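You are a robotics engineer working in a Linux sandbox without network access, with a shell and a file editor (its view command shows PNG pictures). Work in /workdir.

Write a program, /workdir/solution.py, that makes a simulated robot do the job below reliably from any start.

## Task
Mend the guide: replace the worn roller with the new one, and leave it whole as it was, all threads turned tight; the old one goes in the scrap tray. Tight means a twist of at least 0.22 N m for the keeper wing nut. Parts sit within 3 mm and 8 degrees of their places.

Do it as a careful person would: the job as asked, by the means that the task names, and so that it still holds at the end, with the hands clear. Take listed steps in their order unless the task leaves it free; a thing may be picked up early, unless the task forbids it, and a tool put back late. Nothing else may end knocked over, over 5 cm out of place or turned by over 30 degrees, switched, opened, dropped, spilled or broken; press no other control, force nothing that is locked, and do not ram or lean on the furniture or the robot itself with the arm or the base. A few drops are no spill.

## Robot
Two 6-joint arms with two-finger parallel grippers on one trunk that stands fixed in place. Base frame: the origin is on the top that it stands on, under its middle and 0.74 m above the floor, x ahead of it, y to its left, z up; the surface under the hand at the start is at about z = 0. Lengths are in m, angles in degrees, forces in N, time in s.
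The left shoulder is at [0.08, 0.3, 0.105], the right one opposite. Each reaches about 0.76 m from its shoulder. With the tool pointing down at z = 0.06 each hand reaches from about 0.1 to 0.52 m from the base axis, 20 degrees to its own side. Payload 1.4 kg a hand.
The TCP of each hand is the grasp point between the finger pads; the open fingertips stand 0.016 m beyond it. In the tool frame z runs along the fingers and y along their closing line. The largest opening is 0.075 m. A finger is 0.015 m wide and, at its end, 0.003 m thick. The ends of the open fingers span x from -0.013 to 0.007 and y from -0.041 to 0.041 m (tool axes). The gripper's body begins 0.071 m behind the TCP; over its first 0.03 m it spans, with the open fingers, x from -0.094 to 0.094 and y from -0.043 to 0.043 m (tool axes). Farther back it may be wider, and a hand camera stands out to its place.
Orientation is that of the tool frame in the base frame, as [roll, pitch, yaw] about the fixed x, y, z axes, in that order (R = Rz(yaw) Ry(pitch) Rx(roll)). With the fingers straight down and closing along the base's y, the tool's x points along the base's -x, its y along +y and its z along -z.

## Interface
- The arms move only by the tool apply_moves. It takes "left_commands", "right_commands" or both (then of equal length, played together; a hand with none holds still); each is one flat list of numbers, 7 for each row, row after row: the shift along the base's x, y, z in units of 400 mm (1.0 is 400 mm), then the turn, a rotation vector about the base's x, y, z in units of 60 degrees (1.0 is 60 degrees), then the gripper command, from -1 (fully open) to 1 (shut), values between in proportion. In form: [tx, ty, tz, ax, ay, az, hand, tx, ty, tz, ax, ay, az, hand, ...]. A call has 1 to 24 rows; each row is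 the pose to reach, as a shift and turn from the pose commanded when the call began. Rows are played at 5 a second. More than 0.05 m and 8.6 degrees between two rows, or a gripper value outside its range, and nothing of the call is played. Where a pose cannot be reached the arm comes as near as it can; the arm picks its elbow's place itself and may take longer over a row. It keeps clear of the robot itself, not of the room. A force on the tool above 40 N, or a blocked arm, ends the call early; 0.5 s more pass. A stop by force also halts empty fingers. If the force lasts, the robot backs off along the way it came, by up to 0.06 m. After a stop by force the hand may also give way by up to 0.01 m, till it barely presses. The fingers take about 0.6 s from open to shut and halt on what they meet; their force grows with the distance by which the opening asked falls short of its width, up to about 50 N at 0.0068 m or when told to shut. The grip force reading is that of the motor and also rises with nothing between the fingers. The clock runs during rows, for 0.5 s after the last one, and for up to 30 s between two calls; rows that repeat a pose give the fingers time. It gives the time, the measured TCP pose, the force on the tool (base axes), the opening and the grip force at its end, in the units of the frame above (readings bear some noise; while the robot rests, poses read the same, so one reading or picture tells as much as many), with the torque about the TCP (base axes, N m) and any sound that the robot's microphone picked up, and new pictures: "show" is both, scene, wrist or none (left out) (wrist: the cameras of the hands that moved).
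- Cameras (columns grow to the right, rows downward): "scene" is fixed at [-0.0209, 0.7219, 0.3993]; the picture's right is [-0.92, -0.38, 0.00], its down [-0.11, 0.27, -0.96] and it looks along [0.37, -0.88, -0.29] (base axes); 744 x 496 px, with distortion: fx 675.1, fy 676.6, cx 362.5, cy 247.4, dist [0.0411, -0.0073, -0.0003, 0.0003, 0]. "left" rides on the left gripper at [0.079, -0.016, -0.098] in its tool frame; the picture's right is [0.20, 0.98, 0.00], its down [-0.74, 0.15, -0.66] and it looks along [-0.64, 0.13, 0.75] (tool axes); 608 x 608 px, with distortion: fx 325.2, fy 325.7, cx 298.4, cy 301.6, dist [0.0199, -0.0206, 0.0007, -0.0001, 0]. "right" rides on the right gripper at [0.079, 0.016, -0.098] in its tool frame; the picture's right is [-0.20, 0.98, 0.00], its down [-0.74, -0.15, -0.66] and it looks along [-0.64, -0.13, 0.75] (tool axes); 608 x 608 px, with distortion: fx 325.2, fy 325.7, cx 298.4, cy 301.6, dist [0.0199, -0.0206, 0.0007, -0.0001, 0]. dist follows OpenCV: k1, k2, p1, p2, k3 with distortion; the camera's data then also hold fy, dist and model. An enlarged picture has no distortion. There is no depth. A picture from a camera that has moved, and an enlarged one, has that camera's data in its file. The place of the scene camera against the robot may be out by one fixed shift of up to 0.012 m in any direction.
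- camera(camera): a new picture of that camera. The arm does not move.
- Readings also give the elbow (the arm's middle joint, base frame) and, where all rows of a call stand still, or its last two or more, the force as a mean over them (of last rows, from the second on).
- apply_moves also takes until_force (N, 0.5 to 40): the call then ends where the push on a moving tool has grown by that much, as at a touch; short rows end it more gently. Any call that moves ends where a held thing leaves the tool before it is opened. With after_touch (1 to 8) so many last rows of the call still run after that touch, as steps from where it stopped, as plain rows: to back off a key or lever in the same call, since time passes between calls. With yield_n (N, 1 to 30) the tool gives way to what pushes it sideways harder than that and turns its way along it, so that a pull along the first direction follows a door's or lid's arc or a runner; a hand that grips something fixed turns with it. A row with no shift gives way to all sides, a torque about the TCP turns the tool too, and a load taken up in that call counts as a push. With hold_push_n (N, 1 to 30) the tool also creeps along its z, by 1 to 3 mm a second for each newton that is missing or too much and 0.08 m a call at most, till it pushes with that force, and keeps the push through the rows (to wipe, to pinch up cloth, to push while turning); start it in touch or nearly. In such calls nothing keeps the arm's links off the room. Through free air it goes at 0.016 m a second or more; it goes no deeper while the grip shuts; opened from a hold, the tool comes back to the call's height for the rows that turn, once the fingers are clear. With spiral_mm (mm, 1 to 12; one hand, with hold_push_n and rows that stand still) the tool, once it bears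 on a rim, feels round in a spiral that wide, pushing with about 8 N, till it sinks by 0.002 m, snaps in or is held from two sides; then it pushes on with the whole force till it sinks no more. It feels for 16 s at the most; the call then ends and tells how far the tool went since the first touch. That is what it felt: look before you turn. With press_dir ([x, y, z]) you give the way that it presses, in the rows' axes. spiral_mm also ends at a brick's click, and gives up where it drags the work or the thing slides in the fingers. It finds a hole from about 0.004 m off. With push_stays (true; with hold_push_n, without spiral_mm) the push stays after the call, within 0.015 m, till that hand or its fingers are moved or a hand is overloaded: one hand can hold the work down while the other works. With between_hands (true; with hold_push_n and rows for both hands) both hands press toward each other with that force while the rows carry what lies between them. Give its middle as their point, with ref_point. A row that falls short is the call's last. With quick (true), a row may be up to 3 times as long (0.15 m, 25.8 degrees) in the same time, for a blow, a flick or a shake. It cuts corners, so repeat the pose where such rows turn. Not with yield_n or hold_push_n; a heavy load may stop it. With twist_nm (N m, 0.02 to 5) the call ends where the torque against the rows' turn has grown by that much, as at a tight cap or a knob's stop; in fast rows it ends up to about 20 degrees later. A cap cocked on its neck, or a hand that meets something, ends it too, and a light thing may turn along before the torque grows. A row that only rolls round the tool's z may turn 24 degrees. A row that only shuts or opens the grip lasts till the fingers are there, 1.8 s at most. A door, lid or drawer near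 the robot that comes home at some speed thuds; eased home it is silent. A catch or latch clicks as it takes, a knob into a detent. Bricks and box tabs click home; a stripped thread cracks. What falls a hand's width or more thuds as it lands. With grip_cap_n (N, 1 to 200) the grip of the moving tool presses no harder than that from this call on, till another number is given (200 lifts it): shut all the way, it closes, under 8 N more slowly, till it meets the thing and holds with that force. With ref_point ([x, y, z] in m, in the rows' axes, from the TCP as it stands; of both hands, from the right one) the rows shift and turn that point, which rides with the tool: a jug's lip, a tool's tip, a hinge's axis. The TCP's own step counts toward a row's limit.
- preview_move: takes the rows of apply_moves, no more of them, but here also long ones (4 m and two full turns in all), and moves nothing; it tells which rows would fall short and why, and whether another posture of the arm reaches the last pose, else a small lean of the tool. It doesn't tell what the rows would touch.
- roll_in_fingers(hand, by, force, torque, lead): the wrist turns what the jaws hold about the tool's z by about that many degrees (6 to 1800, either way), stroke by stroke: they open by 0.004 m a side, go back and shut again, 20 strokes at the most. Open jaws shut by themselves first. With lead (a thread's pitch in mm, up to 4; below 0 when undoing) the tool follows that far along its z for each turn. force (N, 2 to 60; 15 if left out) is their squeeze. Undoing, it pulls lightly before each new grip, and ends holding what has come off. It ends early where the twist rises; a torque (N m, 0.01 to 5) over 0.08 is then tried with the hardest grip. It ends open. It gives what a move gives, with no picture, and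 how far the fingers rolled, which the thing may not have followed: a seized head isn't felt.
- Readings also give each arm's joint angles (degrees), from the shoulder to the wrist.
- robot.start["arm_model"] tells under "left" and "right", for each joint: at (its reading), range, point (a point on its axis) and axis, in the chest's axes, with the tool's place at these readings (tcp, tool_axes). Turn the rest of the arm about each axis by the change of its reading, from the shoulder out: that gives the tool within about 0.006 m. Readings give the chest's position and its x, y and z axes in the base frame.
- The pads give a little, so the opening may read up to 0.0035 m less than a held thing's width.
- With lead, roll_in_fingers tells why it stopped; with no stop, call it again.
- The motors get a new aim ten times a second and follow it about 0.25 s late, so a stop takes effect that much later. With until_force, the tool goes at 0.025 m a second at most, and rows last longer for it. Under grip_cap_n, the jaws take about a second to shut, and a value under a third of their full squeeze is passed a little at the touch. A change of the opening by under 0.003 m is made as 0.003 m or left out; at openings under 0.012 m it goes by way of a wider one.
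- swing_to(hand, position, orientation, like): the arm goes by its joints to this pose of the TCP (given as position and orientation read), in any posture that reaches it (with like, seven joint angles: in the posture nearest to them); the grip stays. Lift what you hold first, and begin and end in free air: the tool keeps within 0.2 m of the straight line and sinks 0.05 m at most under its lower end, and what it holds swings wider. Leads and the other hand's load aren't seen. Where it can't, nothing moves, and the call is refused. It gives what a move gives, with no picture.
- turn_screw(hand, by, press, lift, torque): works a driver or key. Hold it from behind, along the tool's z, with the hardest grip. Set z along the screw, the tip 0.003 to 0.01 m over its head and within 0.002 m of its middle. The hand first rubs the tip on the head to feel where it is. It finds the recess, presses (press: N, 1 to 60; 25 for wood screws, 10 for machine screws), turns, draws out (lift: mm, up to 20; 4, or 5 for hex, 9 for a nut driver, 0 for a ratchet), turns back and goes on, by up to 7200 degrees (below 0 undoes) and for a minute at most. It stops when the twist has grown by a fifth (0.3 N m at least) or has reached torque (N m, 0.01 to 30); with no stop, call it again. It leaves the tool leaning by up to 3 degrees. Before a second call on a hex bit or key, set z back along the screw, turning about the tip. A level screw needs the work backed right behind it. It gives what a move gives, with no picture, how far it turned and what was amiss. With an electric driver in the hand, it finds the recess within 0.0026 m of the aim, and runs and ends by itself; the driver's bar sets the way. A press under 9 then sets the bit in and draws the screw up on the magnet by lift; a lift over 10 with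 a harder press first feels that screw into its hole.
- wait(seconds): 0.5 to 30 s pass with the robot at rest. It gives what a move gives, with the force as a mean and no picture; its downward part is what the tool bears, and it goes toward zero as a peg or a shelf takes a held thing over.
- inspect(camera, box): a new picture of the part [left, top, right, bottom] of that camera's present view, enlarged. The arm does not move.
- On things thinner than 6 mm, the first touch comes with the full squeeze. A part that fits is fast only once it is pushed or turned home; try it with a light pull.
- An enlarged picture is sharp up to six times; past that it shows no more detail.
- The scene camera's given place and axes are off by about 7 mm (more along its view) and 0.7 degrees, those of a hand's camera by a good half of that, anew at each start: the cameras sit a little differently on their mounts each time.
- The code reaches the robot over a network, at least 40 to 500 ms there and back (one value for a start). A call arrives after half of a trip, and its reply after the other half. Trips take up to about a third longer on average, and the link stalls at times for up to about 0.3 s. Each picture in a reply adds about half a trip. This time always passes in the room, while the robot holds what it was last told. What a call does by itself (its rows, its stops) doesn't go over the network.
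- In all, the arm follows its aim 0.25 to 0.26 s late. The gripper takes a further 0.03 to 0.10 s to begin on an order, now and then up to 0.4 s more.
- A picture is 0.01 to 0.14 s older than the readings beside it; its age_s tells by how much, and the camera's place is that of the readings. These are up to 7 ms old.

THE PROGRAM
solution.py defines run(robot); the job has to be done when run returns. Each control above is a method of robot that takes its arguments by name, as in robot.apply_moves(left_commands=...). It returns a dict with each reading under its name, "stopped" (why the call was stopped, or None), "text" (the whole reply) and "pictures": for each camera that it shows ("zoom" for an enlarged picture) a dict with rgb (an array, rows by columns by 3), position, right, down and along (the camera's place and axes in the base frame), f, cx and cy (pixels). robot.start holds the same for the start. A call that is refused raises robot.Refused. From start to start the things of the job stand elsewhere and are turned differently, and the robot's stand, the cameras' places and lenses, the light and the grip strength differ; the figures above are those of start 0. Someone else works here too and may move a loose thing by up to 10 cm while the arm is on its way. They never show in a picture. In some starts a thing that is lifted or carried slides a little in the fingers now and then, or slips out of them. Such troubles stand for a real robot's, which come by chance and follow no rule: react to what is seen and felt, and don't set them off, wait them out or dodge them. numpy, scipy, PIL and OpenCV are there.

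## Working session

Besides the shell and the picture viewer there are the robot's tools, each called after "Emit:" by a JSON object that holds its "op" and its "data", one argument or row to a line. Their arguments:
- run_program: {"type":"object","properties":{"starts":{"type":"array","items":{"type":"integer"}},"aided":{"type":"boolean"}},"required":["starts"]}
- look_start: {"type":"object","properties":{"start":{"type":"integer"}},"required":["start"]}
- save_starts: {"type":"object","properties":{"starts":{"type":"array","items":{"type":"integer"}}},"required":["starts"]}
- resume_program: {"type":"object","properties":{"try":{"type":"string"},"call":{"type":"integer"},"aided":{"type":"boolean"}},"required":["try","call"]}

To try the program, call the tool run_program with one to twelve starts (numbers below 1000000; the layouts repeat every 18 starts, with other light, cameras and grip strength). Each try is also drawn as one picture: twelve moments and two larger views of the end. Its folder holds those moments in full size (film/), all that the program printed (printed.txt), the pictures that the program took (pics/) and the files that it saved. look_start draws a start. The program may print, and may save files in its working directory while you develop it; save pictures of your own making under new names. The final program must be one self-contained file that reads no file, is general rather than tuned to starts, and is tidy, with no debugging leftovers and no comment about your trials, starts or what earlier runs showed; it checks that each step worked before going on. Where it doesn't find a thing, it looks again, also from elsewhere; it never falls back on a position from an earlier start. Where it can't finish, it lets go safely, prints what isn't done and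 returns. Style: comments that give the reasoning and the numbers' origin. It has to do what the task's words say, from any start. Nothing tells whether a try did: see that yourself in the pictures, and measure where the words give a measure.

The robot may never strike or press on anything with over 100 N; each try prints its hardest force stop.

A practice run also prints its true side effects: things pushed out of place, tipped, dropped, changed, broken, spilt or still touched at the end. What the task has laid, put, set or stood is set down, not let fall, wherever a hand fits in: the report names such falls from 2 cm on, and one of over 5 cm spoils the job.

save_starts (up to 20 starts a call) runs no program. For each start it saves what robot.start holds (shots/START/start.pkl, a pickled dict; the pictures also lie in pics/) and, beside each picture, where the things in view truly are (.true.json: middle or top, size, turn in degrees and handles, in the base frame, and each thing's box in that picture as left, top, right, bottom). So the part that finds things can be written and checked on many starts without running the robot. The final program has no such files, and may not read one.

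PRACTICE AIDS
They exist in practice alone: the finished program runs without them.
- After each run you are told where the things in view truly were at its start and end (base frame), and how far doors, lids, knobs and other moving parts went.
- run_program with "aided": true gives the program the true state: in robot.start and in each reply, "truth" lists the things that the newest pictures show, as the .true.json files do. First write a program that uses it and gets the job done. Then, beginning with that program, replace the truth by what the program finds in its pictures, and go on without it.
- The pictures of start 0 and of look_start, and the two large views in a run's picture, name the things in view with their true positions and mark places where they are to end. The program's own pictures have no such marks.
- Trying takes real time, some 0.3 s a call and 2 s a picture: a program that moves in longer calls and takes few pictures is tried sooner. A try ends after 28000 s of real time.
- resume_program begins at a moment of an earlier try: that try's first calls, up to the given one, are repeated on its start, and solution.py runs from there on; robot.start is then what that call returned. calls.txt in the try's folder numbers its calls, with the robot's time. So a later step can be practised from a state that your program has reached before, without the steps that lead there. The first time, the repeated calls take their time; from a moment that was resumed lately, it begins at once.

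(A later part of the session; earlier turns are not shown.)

Emit:
{"op": "run_program", "data": {
  "starts": [0,1,2,3,4,8,9,11,12,13,14,17],
  "aided": true
}}

```text
start 0: the program ran to its end; ended at 1402 s after 577 calls; force stops 0; side effects: none; picture: runs/015_start0/film.png
truly, at the start (base frame, m): bronze washer middle [0.34, 0.119, 0.026], turned -90.0 degrees; bronze washer middle [0.34, 0.031, 0.026], turned -90.0 degrees; bronze washer middle [0.34, 0.119, 0.078], turned -90.0 degrees; bronze washer middle [0.34, 0.031, 0.078], turned -90.0 degrees; new roller middle [0.253, -0.154, 0.032], turned -54.0 degrees; new roller middle [0.34, 0.031, 0.052], turned -90.0 degrees; keeper plate middle [0.34, 0.075, 0.088], turned -90.0 degrees; spacer collar middle [0.34, 0.119, 0.096], turned -90.0 degrees; spacer collar middle [0.34, 0.031, 0.096], turned -90.0 degrees; keeper wing nut middle [0.34, 0.119, 0.111], turned -90.0 degrees; keeper wing nut middle [0.34, 0.031, 0.111], turned -90.0 degrees; worn roller middle [0.34, 0.119, 0.052], turned -90.0 degrees; guide scrap top [0.4, -0.16, 0.014], turned -90.0 degrees; scrap tray middle [0.4, -0.16, 0.024], turned -90.0 degrees; guide bracket middle [0.345, 0.075, 0.062], turned -90.0 degrees; gate guide kitting board middle [0.325, 0.075, 0.008], turned -90.0 degrees
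truly, at the end (base frame, m): bronze washer middle [0.34, 0.119, 0.026], turned -90.0 degrees; bronze washer middle [0.34, 0.031, 0.026], turned -90.0 degrees; bronze washer middle [0.34, 0.119, 0.078], turned -148.0 degrees; bronze washer middle [0.34, 0.031, 0.078], turned -90.0 degrees; new roller middle [0.34, 0.119, 0.052], turned 11.0 degrees; new roller middle [0.34, 0.031, 0.052], turned -90.0 degrees; keeper plate middle [0.34, 0.076, 0.088], turned -91.0 degrees; spacer collar middle [0.34, 0.119, 0.096], turned -90.0 degrees; spacer collar middle [0.341, 0.032, 0.096], turned -90.0 degrees; keeper wing nut middle [0.34, 0.119, 0.111], turned -57.0 degrees; keeper wing nut middle [0.34, 0.031, 0.111], turned -65.0 degrees; worn roller middle [0.4, -0.159, 0.036], turned -122.0 degrees; guide scrap top [0.4, -0.16, 0.014], turned -90.0 degrees; scrap tray middle [0.4, -0.16, 0.024], turned -90.0 degrees; guide bracket middle [0.345, 0.075, 0.062], turned -90.0 degrees; gate guide kitting board middle [0.325, 0.075, 0.008], turned -90.0 degrees
Noticed that the arm met something on its way.

start 1: the program ran to its end; ended at 2193 s after 735 calls; force stops 0; side effects: none; picture: runs/015_start1/film.png
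truly, at the start (base frame, m): new roller middle [0.235, -0.2, 0.032], turned 125.0 degrees; new roller middle [0.39, -0.019, 0.052], turned -90.0 degrees; keeper plate middle [0.39, 0.025, 0.088], turned -90.0 degrees; spacer collar middle [0.39, 0.069, 0.096], turned -90.0 degrees; spacer collar middle [0.39, -0.019, 0.096], turned -90.0 degrees; keeper wing nut middle [0.39, 0.069, 0.111], turned -90.0 degrees; keeper wing nut middle [0.39, -0.019, 0.111], turned -90.0 degrees; worn roller middle [0.39, 0.069, 0.052], turned -90.0 degrees; guide scrap top [0.373, -0.201, 0.014], turned 6.0 degrees; scrap tray middle [0.373, -0.201, 0.024], turned 6.0 degrees; guide bracket middle [0.395, 0.025, 0.062], turned -90.0 degrees; gate guide kitting board middle [0.375, 0.025, 0.008], turned -90.0 degrees; green work t-shirt middle [0.343, 0.592, 0.044], its own corners (two of the hem, then the upper outer ends) [[0.437, 0.6, 0.003], [0.333, 0.574, 0.002], [0.424, 0.721, 0.012], [0.412, 0.533, 0.001]], the middle of its top edge [0.233, 0.624, 0.005], 12% lying open; guide leaflet middle [0.648, 0.039, 0.133], turned -89.0 degrees
truly, at the end (base frame, m): bronze washer middle [0.39, 0.069, 0.078], turned -88.0 degrees; new roller middle [0.39, 0.069, 0.052], turned 144.0 degrees; new roller middle [0.39, -0.019, 0.052], turned -90.0 degrees; keeper plate middle [0.389, 0.026, 0.088], turned -91.0 degrees; spacer collar middle [0.39, 0.069, 0.096], turned -86.0 degrees; spacer collar middle [0.39, -0.019, 0.096], turned -67.0 degrees; keeper wing nut middle [0.39, 0.069, 0.111], turned -66.0 degrees; keeper wing nut middle [0.39, -0.019, 0.111], turned -77.0 degrees; worn roller middle [0.373, -0.2, 0.036], turned -119.0 degrees; guide scrap top [0.373, -0.201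, 0.014], turned 6.0 degrees; scrap tray middle [0.373, -0.201, 0.024], turned 6.0 degrees; guide bracket middle [0.395, 0.025, 0.062], turned -90.0 degrees; green work t-shirt middle [0.343, 0.592, 0.044], its own corners (two of the hem, then the upper outer ends) [[0.437, 0.6, 0.003], [0.333, 0.574, 0.002], [0.424, 0.721, 0.012], [0.412, 0.533, 0.001]], the middle of its top edge [0.233, 0.624, 0.005], 12% lying open; gate guide kitting board middle [0.375, 0.025, 0.008], turned -90.0 degrees; guide leaflet middle [0.648, 0.039, 0.133], turned -89.0 degrees
Noticed that the collar slipped out of the fingers.
Noticed that there is no way to take hold of the new roller.
Noticed that the collar slipped out of the fingers.
Noticed that there is no way to take hold of the collar.
Noticed that the wing nut slipped out of the fingers.

start 2: the program ran to its end; ended at 1647 s after 637 calls; force stops 0; side effects: none; picture: runs/015_start2/film.png
truly, at the start (base frame, m): bronze washer middle [0.34, 0.069, 0.026], turned -90.0 degrees; bronze washer middle [0.34, 0.069, 0.078], turned -90.0 degrees; new roller middle [0.265, -0.232, 0.032], turned 66.0 degrees; new roller middle [0.34, -0.019, 0.052], turned -90.0 degrees; keeper plate middle [0.34, 0.025, 0.088], turned -90.0 degrees; spacer collar middle [0.34, 0.069, 0.096], turned -90.0 degrees; spacer collar middle [0.34, -0.019, 0.096], turned -90.0 degrees; keeper wing nut middle [0.34, 0.069, 0.111], turned -90.0 degrees; keeper wing nut middle [0.34, -0.019, 0.111], turned -90.0 degrees; worn roller middle [0.34, 0.069, 0.052], turned -90.0 degrees; guide scrap top [0.4, -0.21, 0.014], turned -90.0 degrees; scrap tray middle [0.4, -0.21, 0.024], turned -90.0 degrees; guide bracket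 middle [0.345, 0.025, 0.062], turned -90.0 degrees; gate guide kitting board middle [0.325, 0.025, 0.008], turned -90.0 degrees; green work t-shirt middle [0.293, 0.592, 0.044], its own corners (two of the hem, then the upper outer ends) [[0.387, 0.6, 0.003], [0.283, 0.574, 0.002], [0.374, 0.721, 0.012], [0.362, 0.533, 0.001]], the middle of its top edge [0.183, 0.624, 0.005], 12% lying open; guide leaflet middle [0.59, 0.025, 0.133], turned -90.0 degrees
truly, at the end (base frame, m): bronze washer middle [0.34, 0.07, 0.026], turned -90.0 degrees; bronze washer middle [0.34, 0.069, 0.078], turned -87.0 degrees; new roller middle [0.34, 0.069, 0.052], turned 76.0 degrees; new roller middle [0.34, -0.019, 0.052], turned -90.0 degrees; keeper plate middle [0.34, 0.026, 0.088], turned -90.0 degrees; spacer collar middle [0.34, 0.07, 0.096], turned -90.0 degrees; spacer collar middle [0.341, -0.018, 0.096], turned -80.0 degrees; keeper wing nut middle [0.34, 0.069, 0.111], turned -65.0 degrees; keeper wing nut middle [0.34, -0.019, 0.111], turned -73.0 degrees; worn roller middle [0.4, -0.209, 0.036], turned -129.0 degrees; guide scrap top [0.4, -0.21, 0.014], turned -90.0 degrees; scrap tray middle [0.4, -0.21, 0.024], turned -90.0 degrees; guide bracket middle [0.345, 0.025, 0.062], turned -90.0 degrees; green work t-shirt middle [0.293, 0.592, 0.044], its own corners (two of the hem, then the upper outer ends) [[0.387, 0.6, 0.003], [0.283, 0.574, 0.002], [0.374, 0.721, 0.012], [0.362, 0.533, 0.001]], the middle of its top edge [0.183, 0.624, 0.005], 12% lying open; gate guide kitting board middle [0.325, 0.025, 0.008], turned -90.0 degrees; guide leaflet middle [0.59, 0.025, 0.133], turned -90.0 degrees

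start 3: the program ran to its end; ended at 1548 s after 574 calls; force stops 0; side effects: none; picture: runs/015_start3/film.png
truly, at the start (base frame, m): bronze washer middle [0.39, 0.169, 0.026], turned -90.0 degrees; bronze washer middle [0.39, 0.081, 0.026], turned -90.0 degrees; bronze washer middle [0.39, 0.169, 0.078], turned -90.0 degrees; bronze washer middle [0.39, 0.081, 0.078], turned -90.0 degrees; new roller middle [0.199, -0.087, 0.028], turned -127.0 degrees; new roller middle [0.39, 0.081, 0.052], turned -90.0 degrees; keeper plate middle [0.39, 0.125, 0.088], turned -90.0 degrees; spacer collar middle [0.39, 0.169, 0.096], turned -90.0 degrees; spacer collar middle [0.39, 0.081, 0.096], turned -90.0 degrees; keeper wing nut middle [0.39, 0.169, 0.111], turned -90.0 degrees; keeper wing nut middle [0.39, 0.081, 0.111], turned -90.0 degrees; worn roller middle [0.39, 0.169, 0.052], turned -90.0 degrees; guide scrap top [0.45, -0.11, 0.014], turned -90.0 degrees; guide bracket middle [0.395, 0.125, 0.062], turned -90.0 degrees; gate guide kitting board middle [0.375, 0.125, 0.008], turned -90.0 degrees; scrap tray middle [0.45, -0.11, 0.024], turned -90.0 degrees
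truly, at the end (base frame, m): bronze washer middle [0.39, 0.169, 0.026], turned -90.0 degrees; bronze washer middle [0.39, 0.081, 0.026], turned -90.0 degrees; bronze washer middle [0.39, 0.17, 0.078], turned -91.0 degrees; bronze washer middle [0.39, 0.081, 0.078], turned -90.0 degrees; new roller middle [0.39, 0.169, 0.052], turned -77.0 degrees; new roller middle [0.39, 0.081, 0.052], turned -90.0 degrees; keeper plate middle [0.389, 0.126, 0.088], turned -90.0 degrees; spacer collar middle [0.39, 0.169, 0.096], turned -52.0 degrees; spacer collar middle [0.39, 0.081, 0.096], turned -91.0 degrees; keeper wing nut middle [0.39, 0.169, 0.111], turned -48.0 degrees; keeper wing nut middle [0.39, 0.081, 0.111], turned -58.0 degrees; worn roller middle [0.45, -0.109, 0.036], turned -158.0 degrees; guide scrap top [0.45, -0.11, 0.014], turned -90.0 degrees; guide bracket middle [0.395, 0.125, 0.062], turned -90.0 degrees; gate guide kitting board middle [0.375, 0.125, 0.008], turned -90.0 degrees; scrap tray middle [0.45, -0.11, 0.024], turned -90.0 degrees
Noticed that the collar slipped out of the fingers.

start 4: the program ran to its end; ended at 1570 s after 582 calls; force stops 0; side effects: none; picture: runs/015_start4/film.png
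truly, at the start (base frame, m): new roller middle [0.221, -0.152, 0.032], turned -36.0 degrees; new roller middle [0.34, 0.031, 0.052], turned -90.0 degrees; keeper plate middle [0.34, 0.075, 0.088], turned -90.0 degrees; spacer collar middle [0.34, 0.119, 0.096], turned -90.0 degrees; spacer collar middle [0.34, 0.031, 0.096], turned -90.0 degrees; keeper wing nut middle [0.34, 0.119, 0.111], turned -90.0 degrees; keeper wing nut middle [0.34, 0.031, 0.111], turned -90.0 degrees; worn roller middle [0.34, 0.119, 0.052], turned -90.0 degrees; guide scrap top [0.4, -0.16, 0.014], turned -90.0 degrees; scrap tray middle [0.4, -0.16, 0.024], turned -90.0 degrees; guide bracket middle [0.345, 0.075, 0.062], turned -90.0 degrees; gate guide kitting board middle [0.325, 0.075, 0.008], turned -90.0 degrees; guide leaflet middle [0.593, 0.059, 0.133], turned -91.0 degrees; green work t-shirt middle [0.293, 0.642, 0.044], its own corners (two of the hem, then the upper outer ends) [[0.387, 0.65, 0.003], [0.283, 0.624, 0.002], [0.374, 0.771, 0.012], [0.362, 0.583, 0.001]], the middle of its top edge [0.183, 0.674, 0.005], 12% lying open
truly, at the end (base frame, m): bronze washer middle [0.34, 0.119, 0.078], turned -89.0 degrees; new roller middle [0.34, 0.119, 0.052], turned 15.0 degrees; new roller middle [0.34, 0.031, 0.052], turned -90.0 degrees; keeper plate middle [0.34, 0.075, 0.088], turned -90.0 degrees; spacer collar middle [0.341, 0.119, 0.096], turned -90.0 degrees; spacer collar middle [0.34, 0.031, 0.096], turned -90.0 degrees; keeper wing nut middle [0.34, 0.119, 0.111], turned -56.0 degrees; keeper wing nut middle [0.34, 0.031, 0.111], turned -62.0 degrees; worn roller middle [0.401, -0.16, 0.036], turned -110.0 degrees; guide scrap top [0.4, -0.16, 0.014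], turned -90.0 degrees; scrap tray middle [0.4, -0.16, 0.024], turned -90.0 degrees; guide bracket middle [0.345, 0.075, 0.062], turned -90.0 degrees; gate guide kitting board middle [0.325, 0.075, 0.008], turned -90.0 degrees; green work t-shirt middle [0.293, 0.642, 0.044], its own corners (two of the hem, then the upper outer ends) [[0.387, 0.65, 0.003], [0.283, 0.624, 0.002], [0.374, 0.771, 0.012], [0.362, 0.583, 0.001]], the middle of its top edge [0.183, 0.674, 0.005], 12% lying open; guide leaflet middle [0.593, 0.059, 0.133], turned -91.0 degrees

start 8: the program ran to its end; ended at 1440 s after 587 calls; force stops 0; side effects: none; picture: runs/015_start8/film.png
truly, at the start (base frame, m): bronze washer middle [0.39, 0.169, 0.026], turned -90.0 degrees; bronze washer middle [0.39, 0.081, 0.026], turned -90.0 degrees; bronze washer middle [0.39, 0.169, 0.078], turned -90.0 degrees; bronze washer middle [0.39, 0.081, 0.078], turned -90.0 degrees; new roller middle [0.234, -0.095, 0.032], turned 123.0 degrees; new roller middle [0.39, 0.081, 0.052], turned -90.0 degrees; keeper plate middle [0.39, 0.125, 0.088], turned -90.0 degrees; spacer collar middle [0.39, 0.169, 0.096], turned -90.0 degrees; spacer collar middle [0.39, 0.081, 0.096], turned -90.0 degrees; keeper wing nut middle [0.39, 0.169, 0.111], turned -90.0 degrees; keeper wing nut middle [0.39, 0.081, 0.111], turned -90.0 degrees; worn roller middle [0.39, 0.169, 0.052], turned -90.0 degrees; guide scrap top [0.45, -0.11, 0.014], turned -90.0 degrees; guide bracket middle [0.395, 0.125, 0.062], turned -90.0 degrees; gate guide kitting board middle [0.375, 0.125, 0.008], turned -90.0 degrees; scrap tray middle [0.45, -0.11, 0.024], turned -90.0 degrees
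truly, at the end (base frame, m): bronze washer middle [0.39, 0.169, 0.026], turned -90.0 degrees; bronze washer middle [0.389, 0.081, 0.026], turned -90.0 degrees; bronze washer middle [0.389, 0.169, 0.078], turned -92.0 degrees; bronze washer middle [0.39, 0.081, 0.078], turned -90.0 degrees; new roller middle [0.39, 0.169, 0.052], turned 169.0 degrees; new roller middle [0.389, 0.081, 0.052], turned -90.0 degrees; keeper plate middle [0.39, 0.126, 0.088], turned -90.0 degrees; spacer collar middle [0.39, 0.169, 0.096], turned -75.0 degrees; spacer collar middle [0.39, 0.081, 0.096], turned -52.0 degrees; keeper wing nut middle [0.39, 0.169, 0.111], turned -45.0 degrees; keeper wing nut middle [0.389, 0.081, 0.111], turned -58.0 degrees; worn roller middle [0.448, -0.11, 0.036], turned -157.0 degrees; guide scrap top [0.45, -0.11, 0.014], turned -90.0 degrees; guide bracket middle [0.395, 0.125, 0.062], turned -90.0 degrees; gate guide kitting board middle [0.375, 0.125, 0.008], turned -90.0 degrees; scrap tray middle [0.45, -0.11, 0.024], turned -90.0 degrees

start 9: the program ran to its end; ended at 1489 s after 611 calls; force stops 0; side effects: none; picture: runs/015_start9/film.png
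truly, at the start (base frame, m): new roller middle [0.219, -0.147, 0.032], turned 142.0 degrees; new roller middle [0.34, -0.019, 0.052], turned -90.0 degrees; keeper plate middle [0.34, 0.025, 0.088], turned -90.0 degrees; spacer collar middle [0.34, 0.069, 0.096], turned -90.0 degrees; spacer collar middle [0.34, -0.019, 0.096], turned -90.0 degrees; keeper wing nut middle [0.34, 0.069, 0.111], turned -90.0 degrees; keeper wing nut middle [0.34, -0.019, 0.111], turned -90.0 degrees; worn roller middle [0.34, 0.069, 0.052], turned -90.0 degrees; guide scrap top [0.4, -0.21, 0.014], turned -90.0 degrees; scrap tray middle [0.4, -0.21, 0.024], turned -90.0 degrees; guide bracket middle [0.345, 0.025, 0.062], turned -90.0 degrees; gate guide kitting board middle [0.325, 0.025, 0.008], turned -90.0 degrees; green work t-shirt middle [0.293, 0.592, 0.044], its own corners (two of the hem, then the upper outer ends) [[0.387, 0.6, 0.003], [0.283, 0.574, 0.002], [0.374, 0.721, 0.012], [0.362, 0.533, 0.001]], the middle of its top edge [0.183, 0.624, 0.005], 12% lying open; guide leaflet middle [0.59, 0.025, 0.133], turned -90.0 degrees
truly, at the end (base frame, m): bronze washer middle [0.34, 0.069, 0.078], turned -81.0 degrees; bronze washer middle [0.34, -0.019, 0.078], turned -90.0 degrees; new roller middle [0.34, 0.069, 0.052], turned -174.0 degrees; new roller middle [0.34, -0.019, 0.052], turned -90.0 degrees; keeper plate middle [0.34, 0.025, 0.088], turned -91.0 degrees; spacer collar middle [0.341, 0.069, 0.096], turned -90.0 degrees; spacer collar middle [0.34, -0.019, 0.096], turned -91.0 degrees; keeper wing nut middle [0.34, 0.069, 0.111], turned -63.0 degrees; keeper wing nut middle [0.34, -0.019, 0.111], turned -75.0 degrees; worn roller middle [0.403,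 -0.211, 0.036], turned -128.0 degrees; guide scrap top [0.4, -0.21, 0.014], turned -90.0 degrees; scrap tray middle [0.4, -0.21, 0.024], turned -90.0 degrees; guide bracket middle [0.345, 0.025, 0.062], turned -90.0 degrees; gate guide kitting board middle [0.325, 0.025, 0.008], turned -90.0 degrees; green work t-shirt middle [0.293, 0.592, 0.044], its own corners (two of the hem, then the upper outer ends) [[0.387, 0.6, 0.003], [0.283, 0.574, 0.002], [0.374, 0.721, 0.012], [0.362, 0.533, 0.001]], the middle of its top edge [0.183, 0.624, 0.005], 12% lying open; guide leaflet middle [0.59, 0.025, 0.133], turned -90.0 degrees
Noticed that the arm met something on its way.
Noticed that the washer slipped out of the fingers.

start 11: the program ran to its end; ended at 1703 s after 611 calls; force stops 0; side effects: none; picture: runs/015_start11/film.png
truly, at the start (base frame, m): new roller middle [0.24, -0.05, 0.032], turned -141.0 degrees; new roller middle [0.39, 0.031, 0.052], turned -90.0 degrees; keeper plate middle [0.39, 0.075, 0.088], turned -90.0 degrees; spacer collar middle [0.39, 0.119, 0.096], turned -90.0 degrees; spacer collar middle [0.39, 0.031, 0.096], turned -90.0 degrees; keeper wing nut middle [0.39, 0.119, 0.111], turned -90.0 degrees; keeper wing nut middle [0.39, 0.031, 0.111], turned -90.0 degrees; worn roller middle [0.39, 0.119, 0.052], turned -90.0 degrees; guide scrap top [0.45, -0.16, 0.014], turned -90.0 degrees; scrap tray middle [0.45, -0.16, 0.024], turned -90.0 degrees; guide bracket middle [0.395, 0.075, 0.062], turned -90.0 degrees; gate guide kitting board middle [0.375, 0.075, 0.008], turned -90.0 degrees; green work t-shirt middle [0.343, 0.642, 0.044], its own corners (two of the hem, then the upper outer ends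) [[0.437, 0.65, 0.003], [0.333, 0.624, 0.002], [0.424, 0.771, 0.012], [0.412, 0.583, 0.001]], the middle of its top edge [0.233, 0.674, 0.005], 12% lying open; guide leaflet middle [0.644, 0.003, 0.133], turned -91.0 degrees
truly, at the end (base frame, m): bronze washer middle [0.39, 0.119, 0.078], turned -90.0 degrees; new roller middle [0.39, 0.119, 0.052], turned -104.0 degrees; new roller middle [0.39, 0.031, 0.052], turned -90.0 degrees; keeper plate middle [0.39, 0.076, 0.088], turned -91.0 degrees; spacer collar middle [0.39, 0.12, 0.096], turned -53.0 degrees; spacer collar middle [0.39, 0.031, 0.096], turned -68.0 degrees; keeper wing nut middle [0.39, 0.119, 0.111], turned -59.0 degrees; keeper wing nut middle [0.39, 0.031, 0.111], turned -60.0 degrees; worn roller middle [0.45, -0.16, 0.036], turned -156.0 degrees; guide scrap top [0.45, -0.16, 0.014], turned -90.0 degrees; scrap tray middle [0.45, -0.16, 0.024], turned -90.0 degrees; guide bracket middle [0.395, 0.075, 0.062], turned -90.0 degrees; gate guide kitting board middle [0.375, 0.075, 0.008], turned -90.0 degrees; green work t-shirt middle [0.343, 0.642, 0.044], its own corners (two of the hem, then the upper outer ends) [[0.437, 0.65, 0.003], [0.333, 0.624, 0.002], [0.424, 0.771, 0.012], [0.412, 0.583, 0.001]], the middle of its top edge [0.233, 0.674, 0.005], 12% lying open; guide leaflet middle [0.644, 0.003, 0.133], turned -91.0 degrees
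Noticed that the collar slipped out of the fingers.

start 12: the program ran to its end; ended at 1498 s after 606 calls; force stops 0; side effects: none; picture: runs/015_start12/film.png
truly, at the start (base frame, m): bronze washer middle [0.39, 0.119, 0.026], turned -90.0 degrees; bronze washer middle [0.39, 0.031, 0.026], turned -90.0 degrees; bronze washer middle [0.39, 0.119, 0.078], turned -90.0 degrees; bronze washer middle [0.39, 0.031, 0.078], turned -90.0 degrees; new roller middle [0.273, -0.064, 0.032], turned 50.0 degrees; new roller middle [0.39, 0.031, 0.052], turned -90.0 degrees; keeper plate middle [0.39, 0.075, 0.088], turned -90.0 degrees; spacer collar middle [0.39, 0.119, 0.096], turned -90.0 degrees; spacer collar middle [0.39, 0.031, 0.096], turned -90.0 degrees; keeper wing nut middle [0.39, 0.119, 0.111], turned -90.0 degrees; keeper wing nut middle [0.39, 0.031, 0.111], turned -90.0 degrees; worn roller middle [0.39, 0.119, 0.052], turned -90.0 degrees; guide scrap top [0.45, -0.16, 0.014], turned -90.0 degrees; scrap tray middle [0.45, -0.16, 0.024], turned -90.0 degrees; guide bracket middle [0.395, 0.075, 0.062], turned -90.0 degrees; gate guide kitting board middle [0.375, 0.075, 0.008], turned -90.0 degrees
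truly, at the end (base frame, m): bronze washer middle [0.39, 0.119, 0.026], turned -90.0 degrees; bronze washer middle [0.39, 0.031, 0.026], turned -90.0 degrees; bronze washer middle [0.39, 0.119, 0.078], turned -89.0 degrees; bronze washer middle [0.39, 0.031, 0.078], turned -90.0 degrees; new roller middle [0.39, 0.119, 0.052], turned 80.0 degrees; new roller middle [0.39, 0.031, 0.052], turned -90.0 degrees; keeper plate middle [0.389, 0.076, 0.088], turned -90.0 degrees; spacer collar middle [0.39, 0.12, 0.096], turned -90.0 degrees; spacer collar middle [0.389, 0.032, 0.096], turned -90.0 degrees; keeper wing nut middle [0.39, 0.119, 0.111], turned -54.0 degrees; keeper wing nut middle [0.39, 0.031, 0.111], turned -61.0 degrees; worn roller middle [0.449, -0.158, 0.036], turned -154.0 degrees; guide scrap top [0.45, -0.16, 0.014], turned -90.0 degrees; scrap tray middle [0.45, -0.16, 0.024], turned -90.0 degrees; guide bracket middle [0.395, 0.075, 0.062], turned -90.0 degrees; gate guide kitting board middle [0.375, 0.075, 0.008], turned -90.0 degrees

start 13: the program ran to its end; ended at 1312 s after 553 calls; force stops 0; side effects: none; picture: runs/015_start13/film.png
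truly, at the start (base frame, m): bronze washer middle [0.39, 0.219, 0.026], turned -90.0 degrees; bronze washer middle [0.39, 0.131, 0.026], turned -90.0 degrees; bronze washer middle [0.39, 0.219, 0.078], turned -90.0 degrees; bronze washer middle [0.39, 0.131, 0.078], turned -90.0 degrees; new roller middle [0.26, -0.01, 0.032], turned -99.0 degrees; new roller middle [0.39, 0.131, 0.052], turned -90.0 degrees; keeper plate middle [0.39, 0.175, 0.088], turned -90.0 degrees; spacer collar middle [0.39, 0.219, 0.096], turned -90.0 degrees; spacer collar middle [0.39, 0.131, 0.096], turned -90.0 degrees; keeper wing nut middle [0.39, 0.219, 0.111], turned -90.0 degrees; keeper wing nut middle [0.39, 0.131, 0.111], turned -90.0 degrees; worn roller middle [0.39, 0.219, 0.052], turned -90.0 degrees; guide scrap top [0.45, -0.06, 0.014], turned -90.0 degrees; guide bracket middle [0.395, 0.175, 0.062], turned -90.0 degrees; gate guide kitting board middle [0.375, 0.175, 0.008], turned -90.0 degrees; scrap tray middle [0.45, -0.06, 0.024], turned -90.0 degrees
truly, at the end (base frame, m): bronze washer middle [0.39, 0.219, 0.026], turned -90.0 degrees; bronze washer middle [0.39, 0.131, 0.026], turned -90.0 degrees; bronze washer middle [0.39, 0.219, 0.078], turned -90.0 degrees; bronze washer middle [0.389, 0.131, 0.078], turned -90.0 degrees; new roller middle [0.39, 0.219, 0.052], turned -57.0 degrees; new roller middle [0.39, 0.131, 0.052], turned -90.0 degrees; keeper plate middle [0.39, 0.175, 0.088], turned -90.0 degrees; spacer collar middle [0.389, 0.219, 0.096], turned -94.0 degrees; spacer collar middle [0.39, 0.132, 0.096], turned -91.0 degrees; keeper wing nut middle [0.39, 0.219, 0.111], turned -41.0 degrees; keeper wing nut middle [0.39, 0.131, 0.111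], turned -51.0 degrees; worn roller middle [0.449, -0.061, 0.036], turned -156.0 degrees; guide scrap top [0.45, -0.06, 0.014], turned -90.0 degrees; guide bracket middle [0.395, 0.175, 0.062], turned -90.0 degrees; gate guide kitting board middle [0.375, 0.175, 0.008], turned -90.0 degrees; scrap tray middle [0.45, -0.06, 0.024], turned -90.0 degrees

start 14: the program ran to its end; ended at 1391 s after 568 calls; force stops 0; side effects: none; picture: runs/015_start14/film.png
truly, at the start (base frame, m): bronze washer middle [0.34, 0.119, 0.026], turned -90.0 degrees; bronze washer middle [0.34, 0.031, 0.026], turned -90.0 degrees; bronze washer middle [0.34, 0.119, 0.078], turned -90.0 degrees; bronze washer middle [0.34, 0.031, 0.078], turned -90.0 degrees; new roller middle [0.34, 0.031, 0.052], turned -90.0 degrees; keeper plate middle [0.34, 0.075, 0.088], turned -90.0 degrees; spacer collar middle [0.34, 0.119, 0.096], turned -90.0 degrees; spacer collar middle [0.34, 0.031, 0.096], turned -90.0 degrees; keeper wing nut middle [0.34, 0.119, 0.111], turned -90.0 degrees; keeper wing nut middle [0.34, 0.031, 0.111], turned -90.0 degrees; worn roller middle [0.34, 0.119, 0.052], turned -90.0 degrees; guide scrap top [0.4, -0.16, 0.014], turned -90.0 degrees; scrap tray middle [0.4, -0.16, 0.024], turned -90.0 degrees; guide bracket middle [0.345, 0.075, 0.062], turned -90.0 degrees; gate guide kitting board middle [0.325, 0.075, 0.008], turned -90.0 degrees; guide leaflet middle [0.596, 0.082, 0.133], turned -91.0 degrees
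truly, at the end (base frame, m): bronze washer middle [0.34, 0.119, 0.026], turned -90.0 degrees; bronze washer middle [0.34, 0.031, 0.026], turned -90.0 degrees; bronze washer middle [0.34, 0.119, 0.078], turned -90.0 degrees; bronze washer middle [0.34, 0.031, 0.078], turned -90.0 degrees; new roller middle [0.34, 0.119, 0.052], turned 20.0 degrees; new roller middle [0.34, 0.031, 0.052], turned -90.0 degrees; keeper plate middle [0.339, 0.076, 0.088], turned -90.0 degrees; spacer collar middle [0.34, 0.119, 0.096], turned -89.0 degrees; spacer collar middle [0.34, 0.031, 0.096], turned -90.0 degrees; keeper wing nut middle [0.34, 0.119, 0.111], turned -61.0 degrees; keeper wing nut middle [0.34, 0.031, 0.111], turned -110.0 degrees; worn roller middle [0.402, -0.16, 0.036], turned -139.0 degrees; guide scrap top [0.4, -0.16, 0.014], turned -90.0 degrees; scrap tray middle [0.4, -0.16, 0.024], turned -90.0 degrees; guide bracket middle [0.345, 0.075, 0.062], turned -90.0 degrees; gate guide kitting board middle [0.325, 0.075, 0.008], turned -90.0 degrees
Noticed that the wing nut slipped out of the fingers.

start 17: the program ran to its end; ended at 2026 s after 791 calls; force stops 0; side effects: none; picture: runs/015_start17/film.png
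truly, at the start (base frame, m): bronze washer middle [0.39, 0.119, 0.026], turned -90.0 degrees; bronze washer middle [0.39, 0.031, 0.026], turned -90.0 degrees; bronze washer middle [0.39, 0.119, 0.078], turned -90.0 degrees; bronze washer middle [0.39, 0.031, 0.078], turned -90.0 degrees; new roller middle [0.203, -0.113, 0.029], turned -63.0 degrees; new roller middle [0.39, 0.031, 0.052], turned -90.0 degrees; keeper plate middle [0.39, 0.075, 0.088], turned -90.0 degrees; spacer collar middle [0.39, 0.119, 0.096], turned -90.0 degrees; spacer collar middle [0.39, 0.031, 0.096], turned -90.0 degrees; keeper wing nut middle [0.39, 0.119, 0.111], turned -90.0 degrees; keeper wing nut middle [0.39, 0.031, 0.111], turned -90.0 degrees; worn roller middle [0.39, 0.119, 0.052], turned -90.0 degrees; guide scrap top [0.45, -0.16, 0.014], turned -90.0 degrees; scrap tray middle [0.45, -0.16, 0.024], turned -90.0 degrees; guide bracket middle [0.395, 0.075, 0.062], turned -90.0 degrees; gate guide kitting board middle [0.375, 0.075, 0.008], turned -90.0 degrees
truly, at the end (base frame, m): bronze washer middle [0.39, 0.119, 0.026], turned -91.0 degrees; bronze washer middle [0.389, 0.031, 0.026], turned -91.0 degrees; bronze washer middle [0.39, 0.12, 0.078], turned -90.0 degrees; bronze washer middle [0.389, 0.031, 0.078], turned -91.0 degrees; new roller middle [0.391, 0.119, 0.052], turned -18.0 degrees; new roller middle [0.389, 0.031, 0.052], turned -91.0 degrees; keeper plate middle [0.39, 0.075, 0.088], turned -91.0 degrees; spacer collar middle [0.391, 0.12, 0.096], turned -90.0 degrees; spacer collar middle [0.389, 0.031, 0.096], turned -91.0 degrees; keeper wing nut middle [0.39, 0.119, 0.111], turned -56.0 degrees; keeper wing nut middle [0.389, 0.031, 0.111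], turned -90.0 degrees; worn roller middle [0.45, -0.16, 0.036], turned -157.0 degrees; guide scrap top [0.45, -0.16, 0.014], turned -90.0 degrees; scrap tray middle [0.45, -0.16, 0.024], turned -90.0 degrees; guide bracket middle [0.395, 0.075, 0.062], turned -91.0 degrees; gate guide kitting board middle [0.375, 0.075, 0.008], turned -90.0 degrees
Noticed that the wing nut slipped out of the fingers.
Noticed that the keeper plate slipped out of the fingers.
Noticed that the new roller is nowhere to be seen.
```

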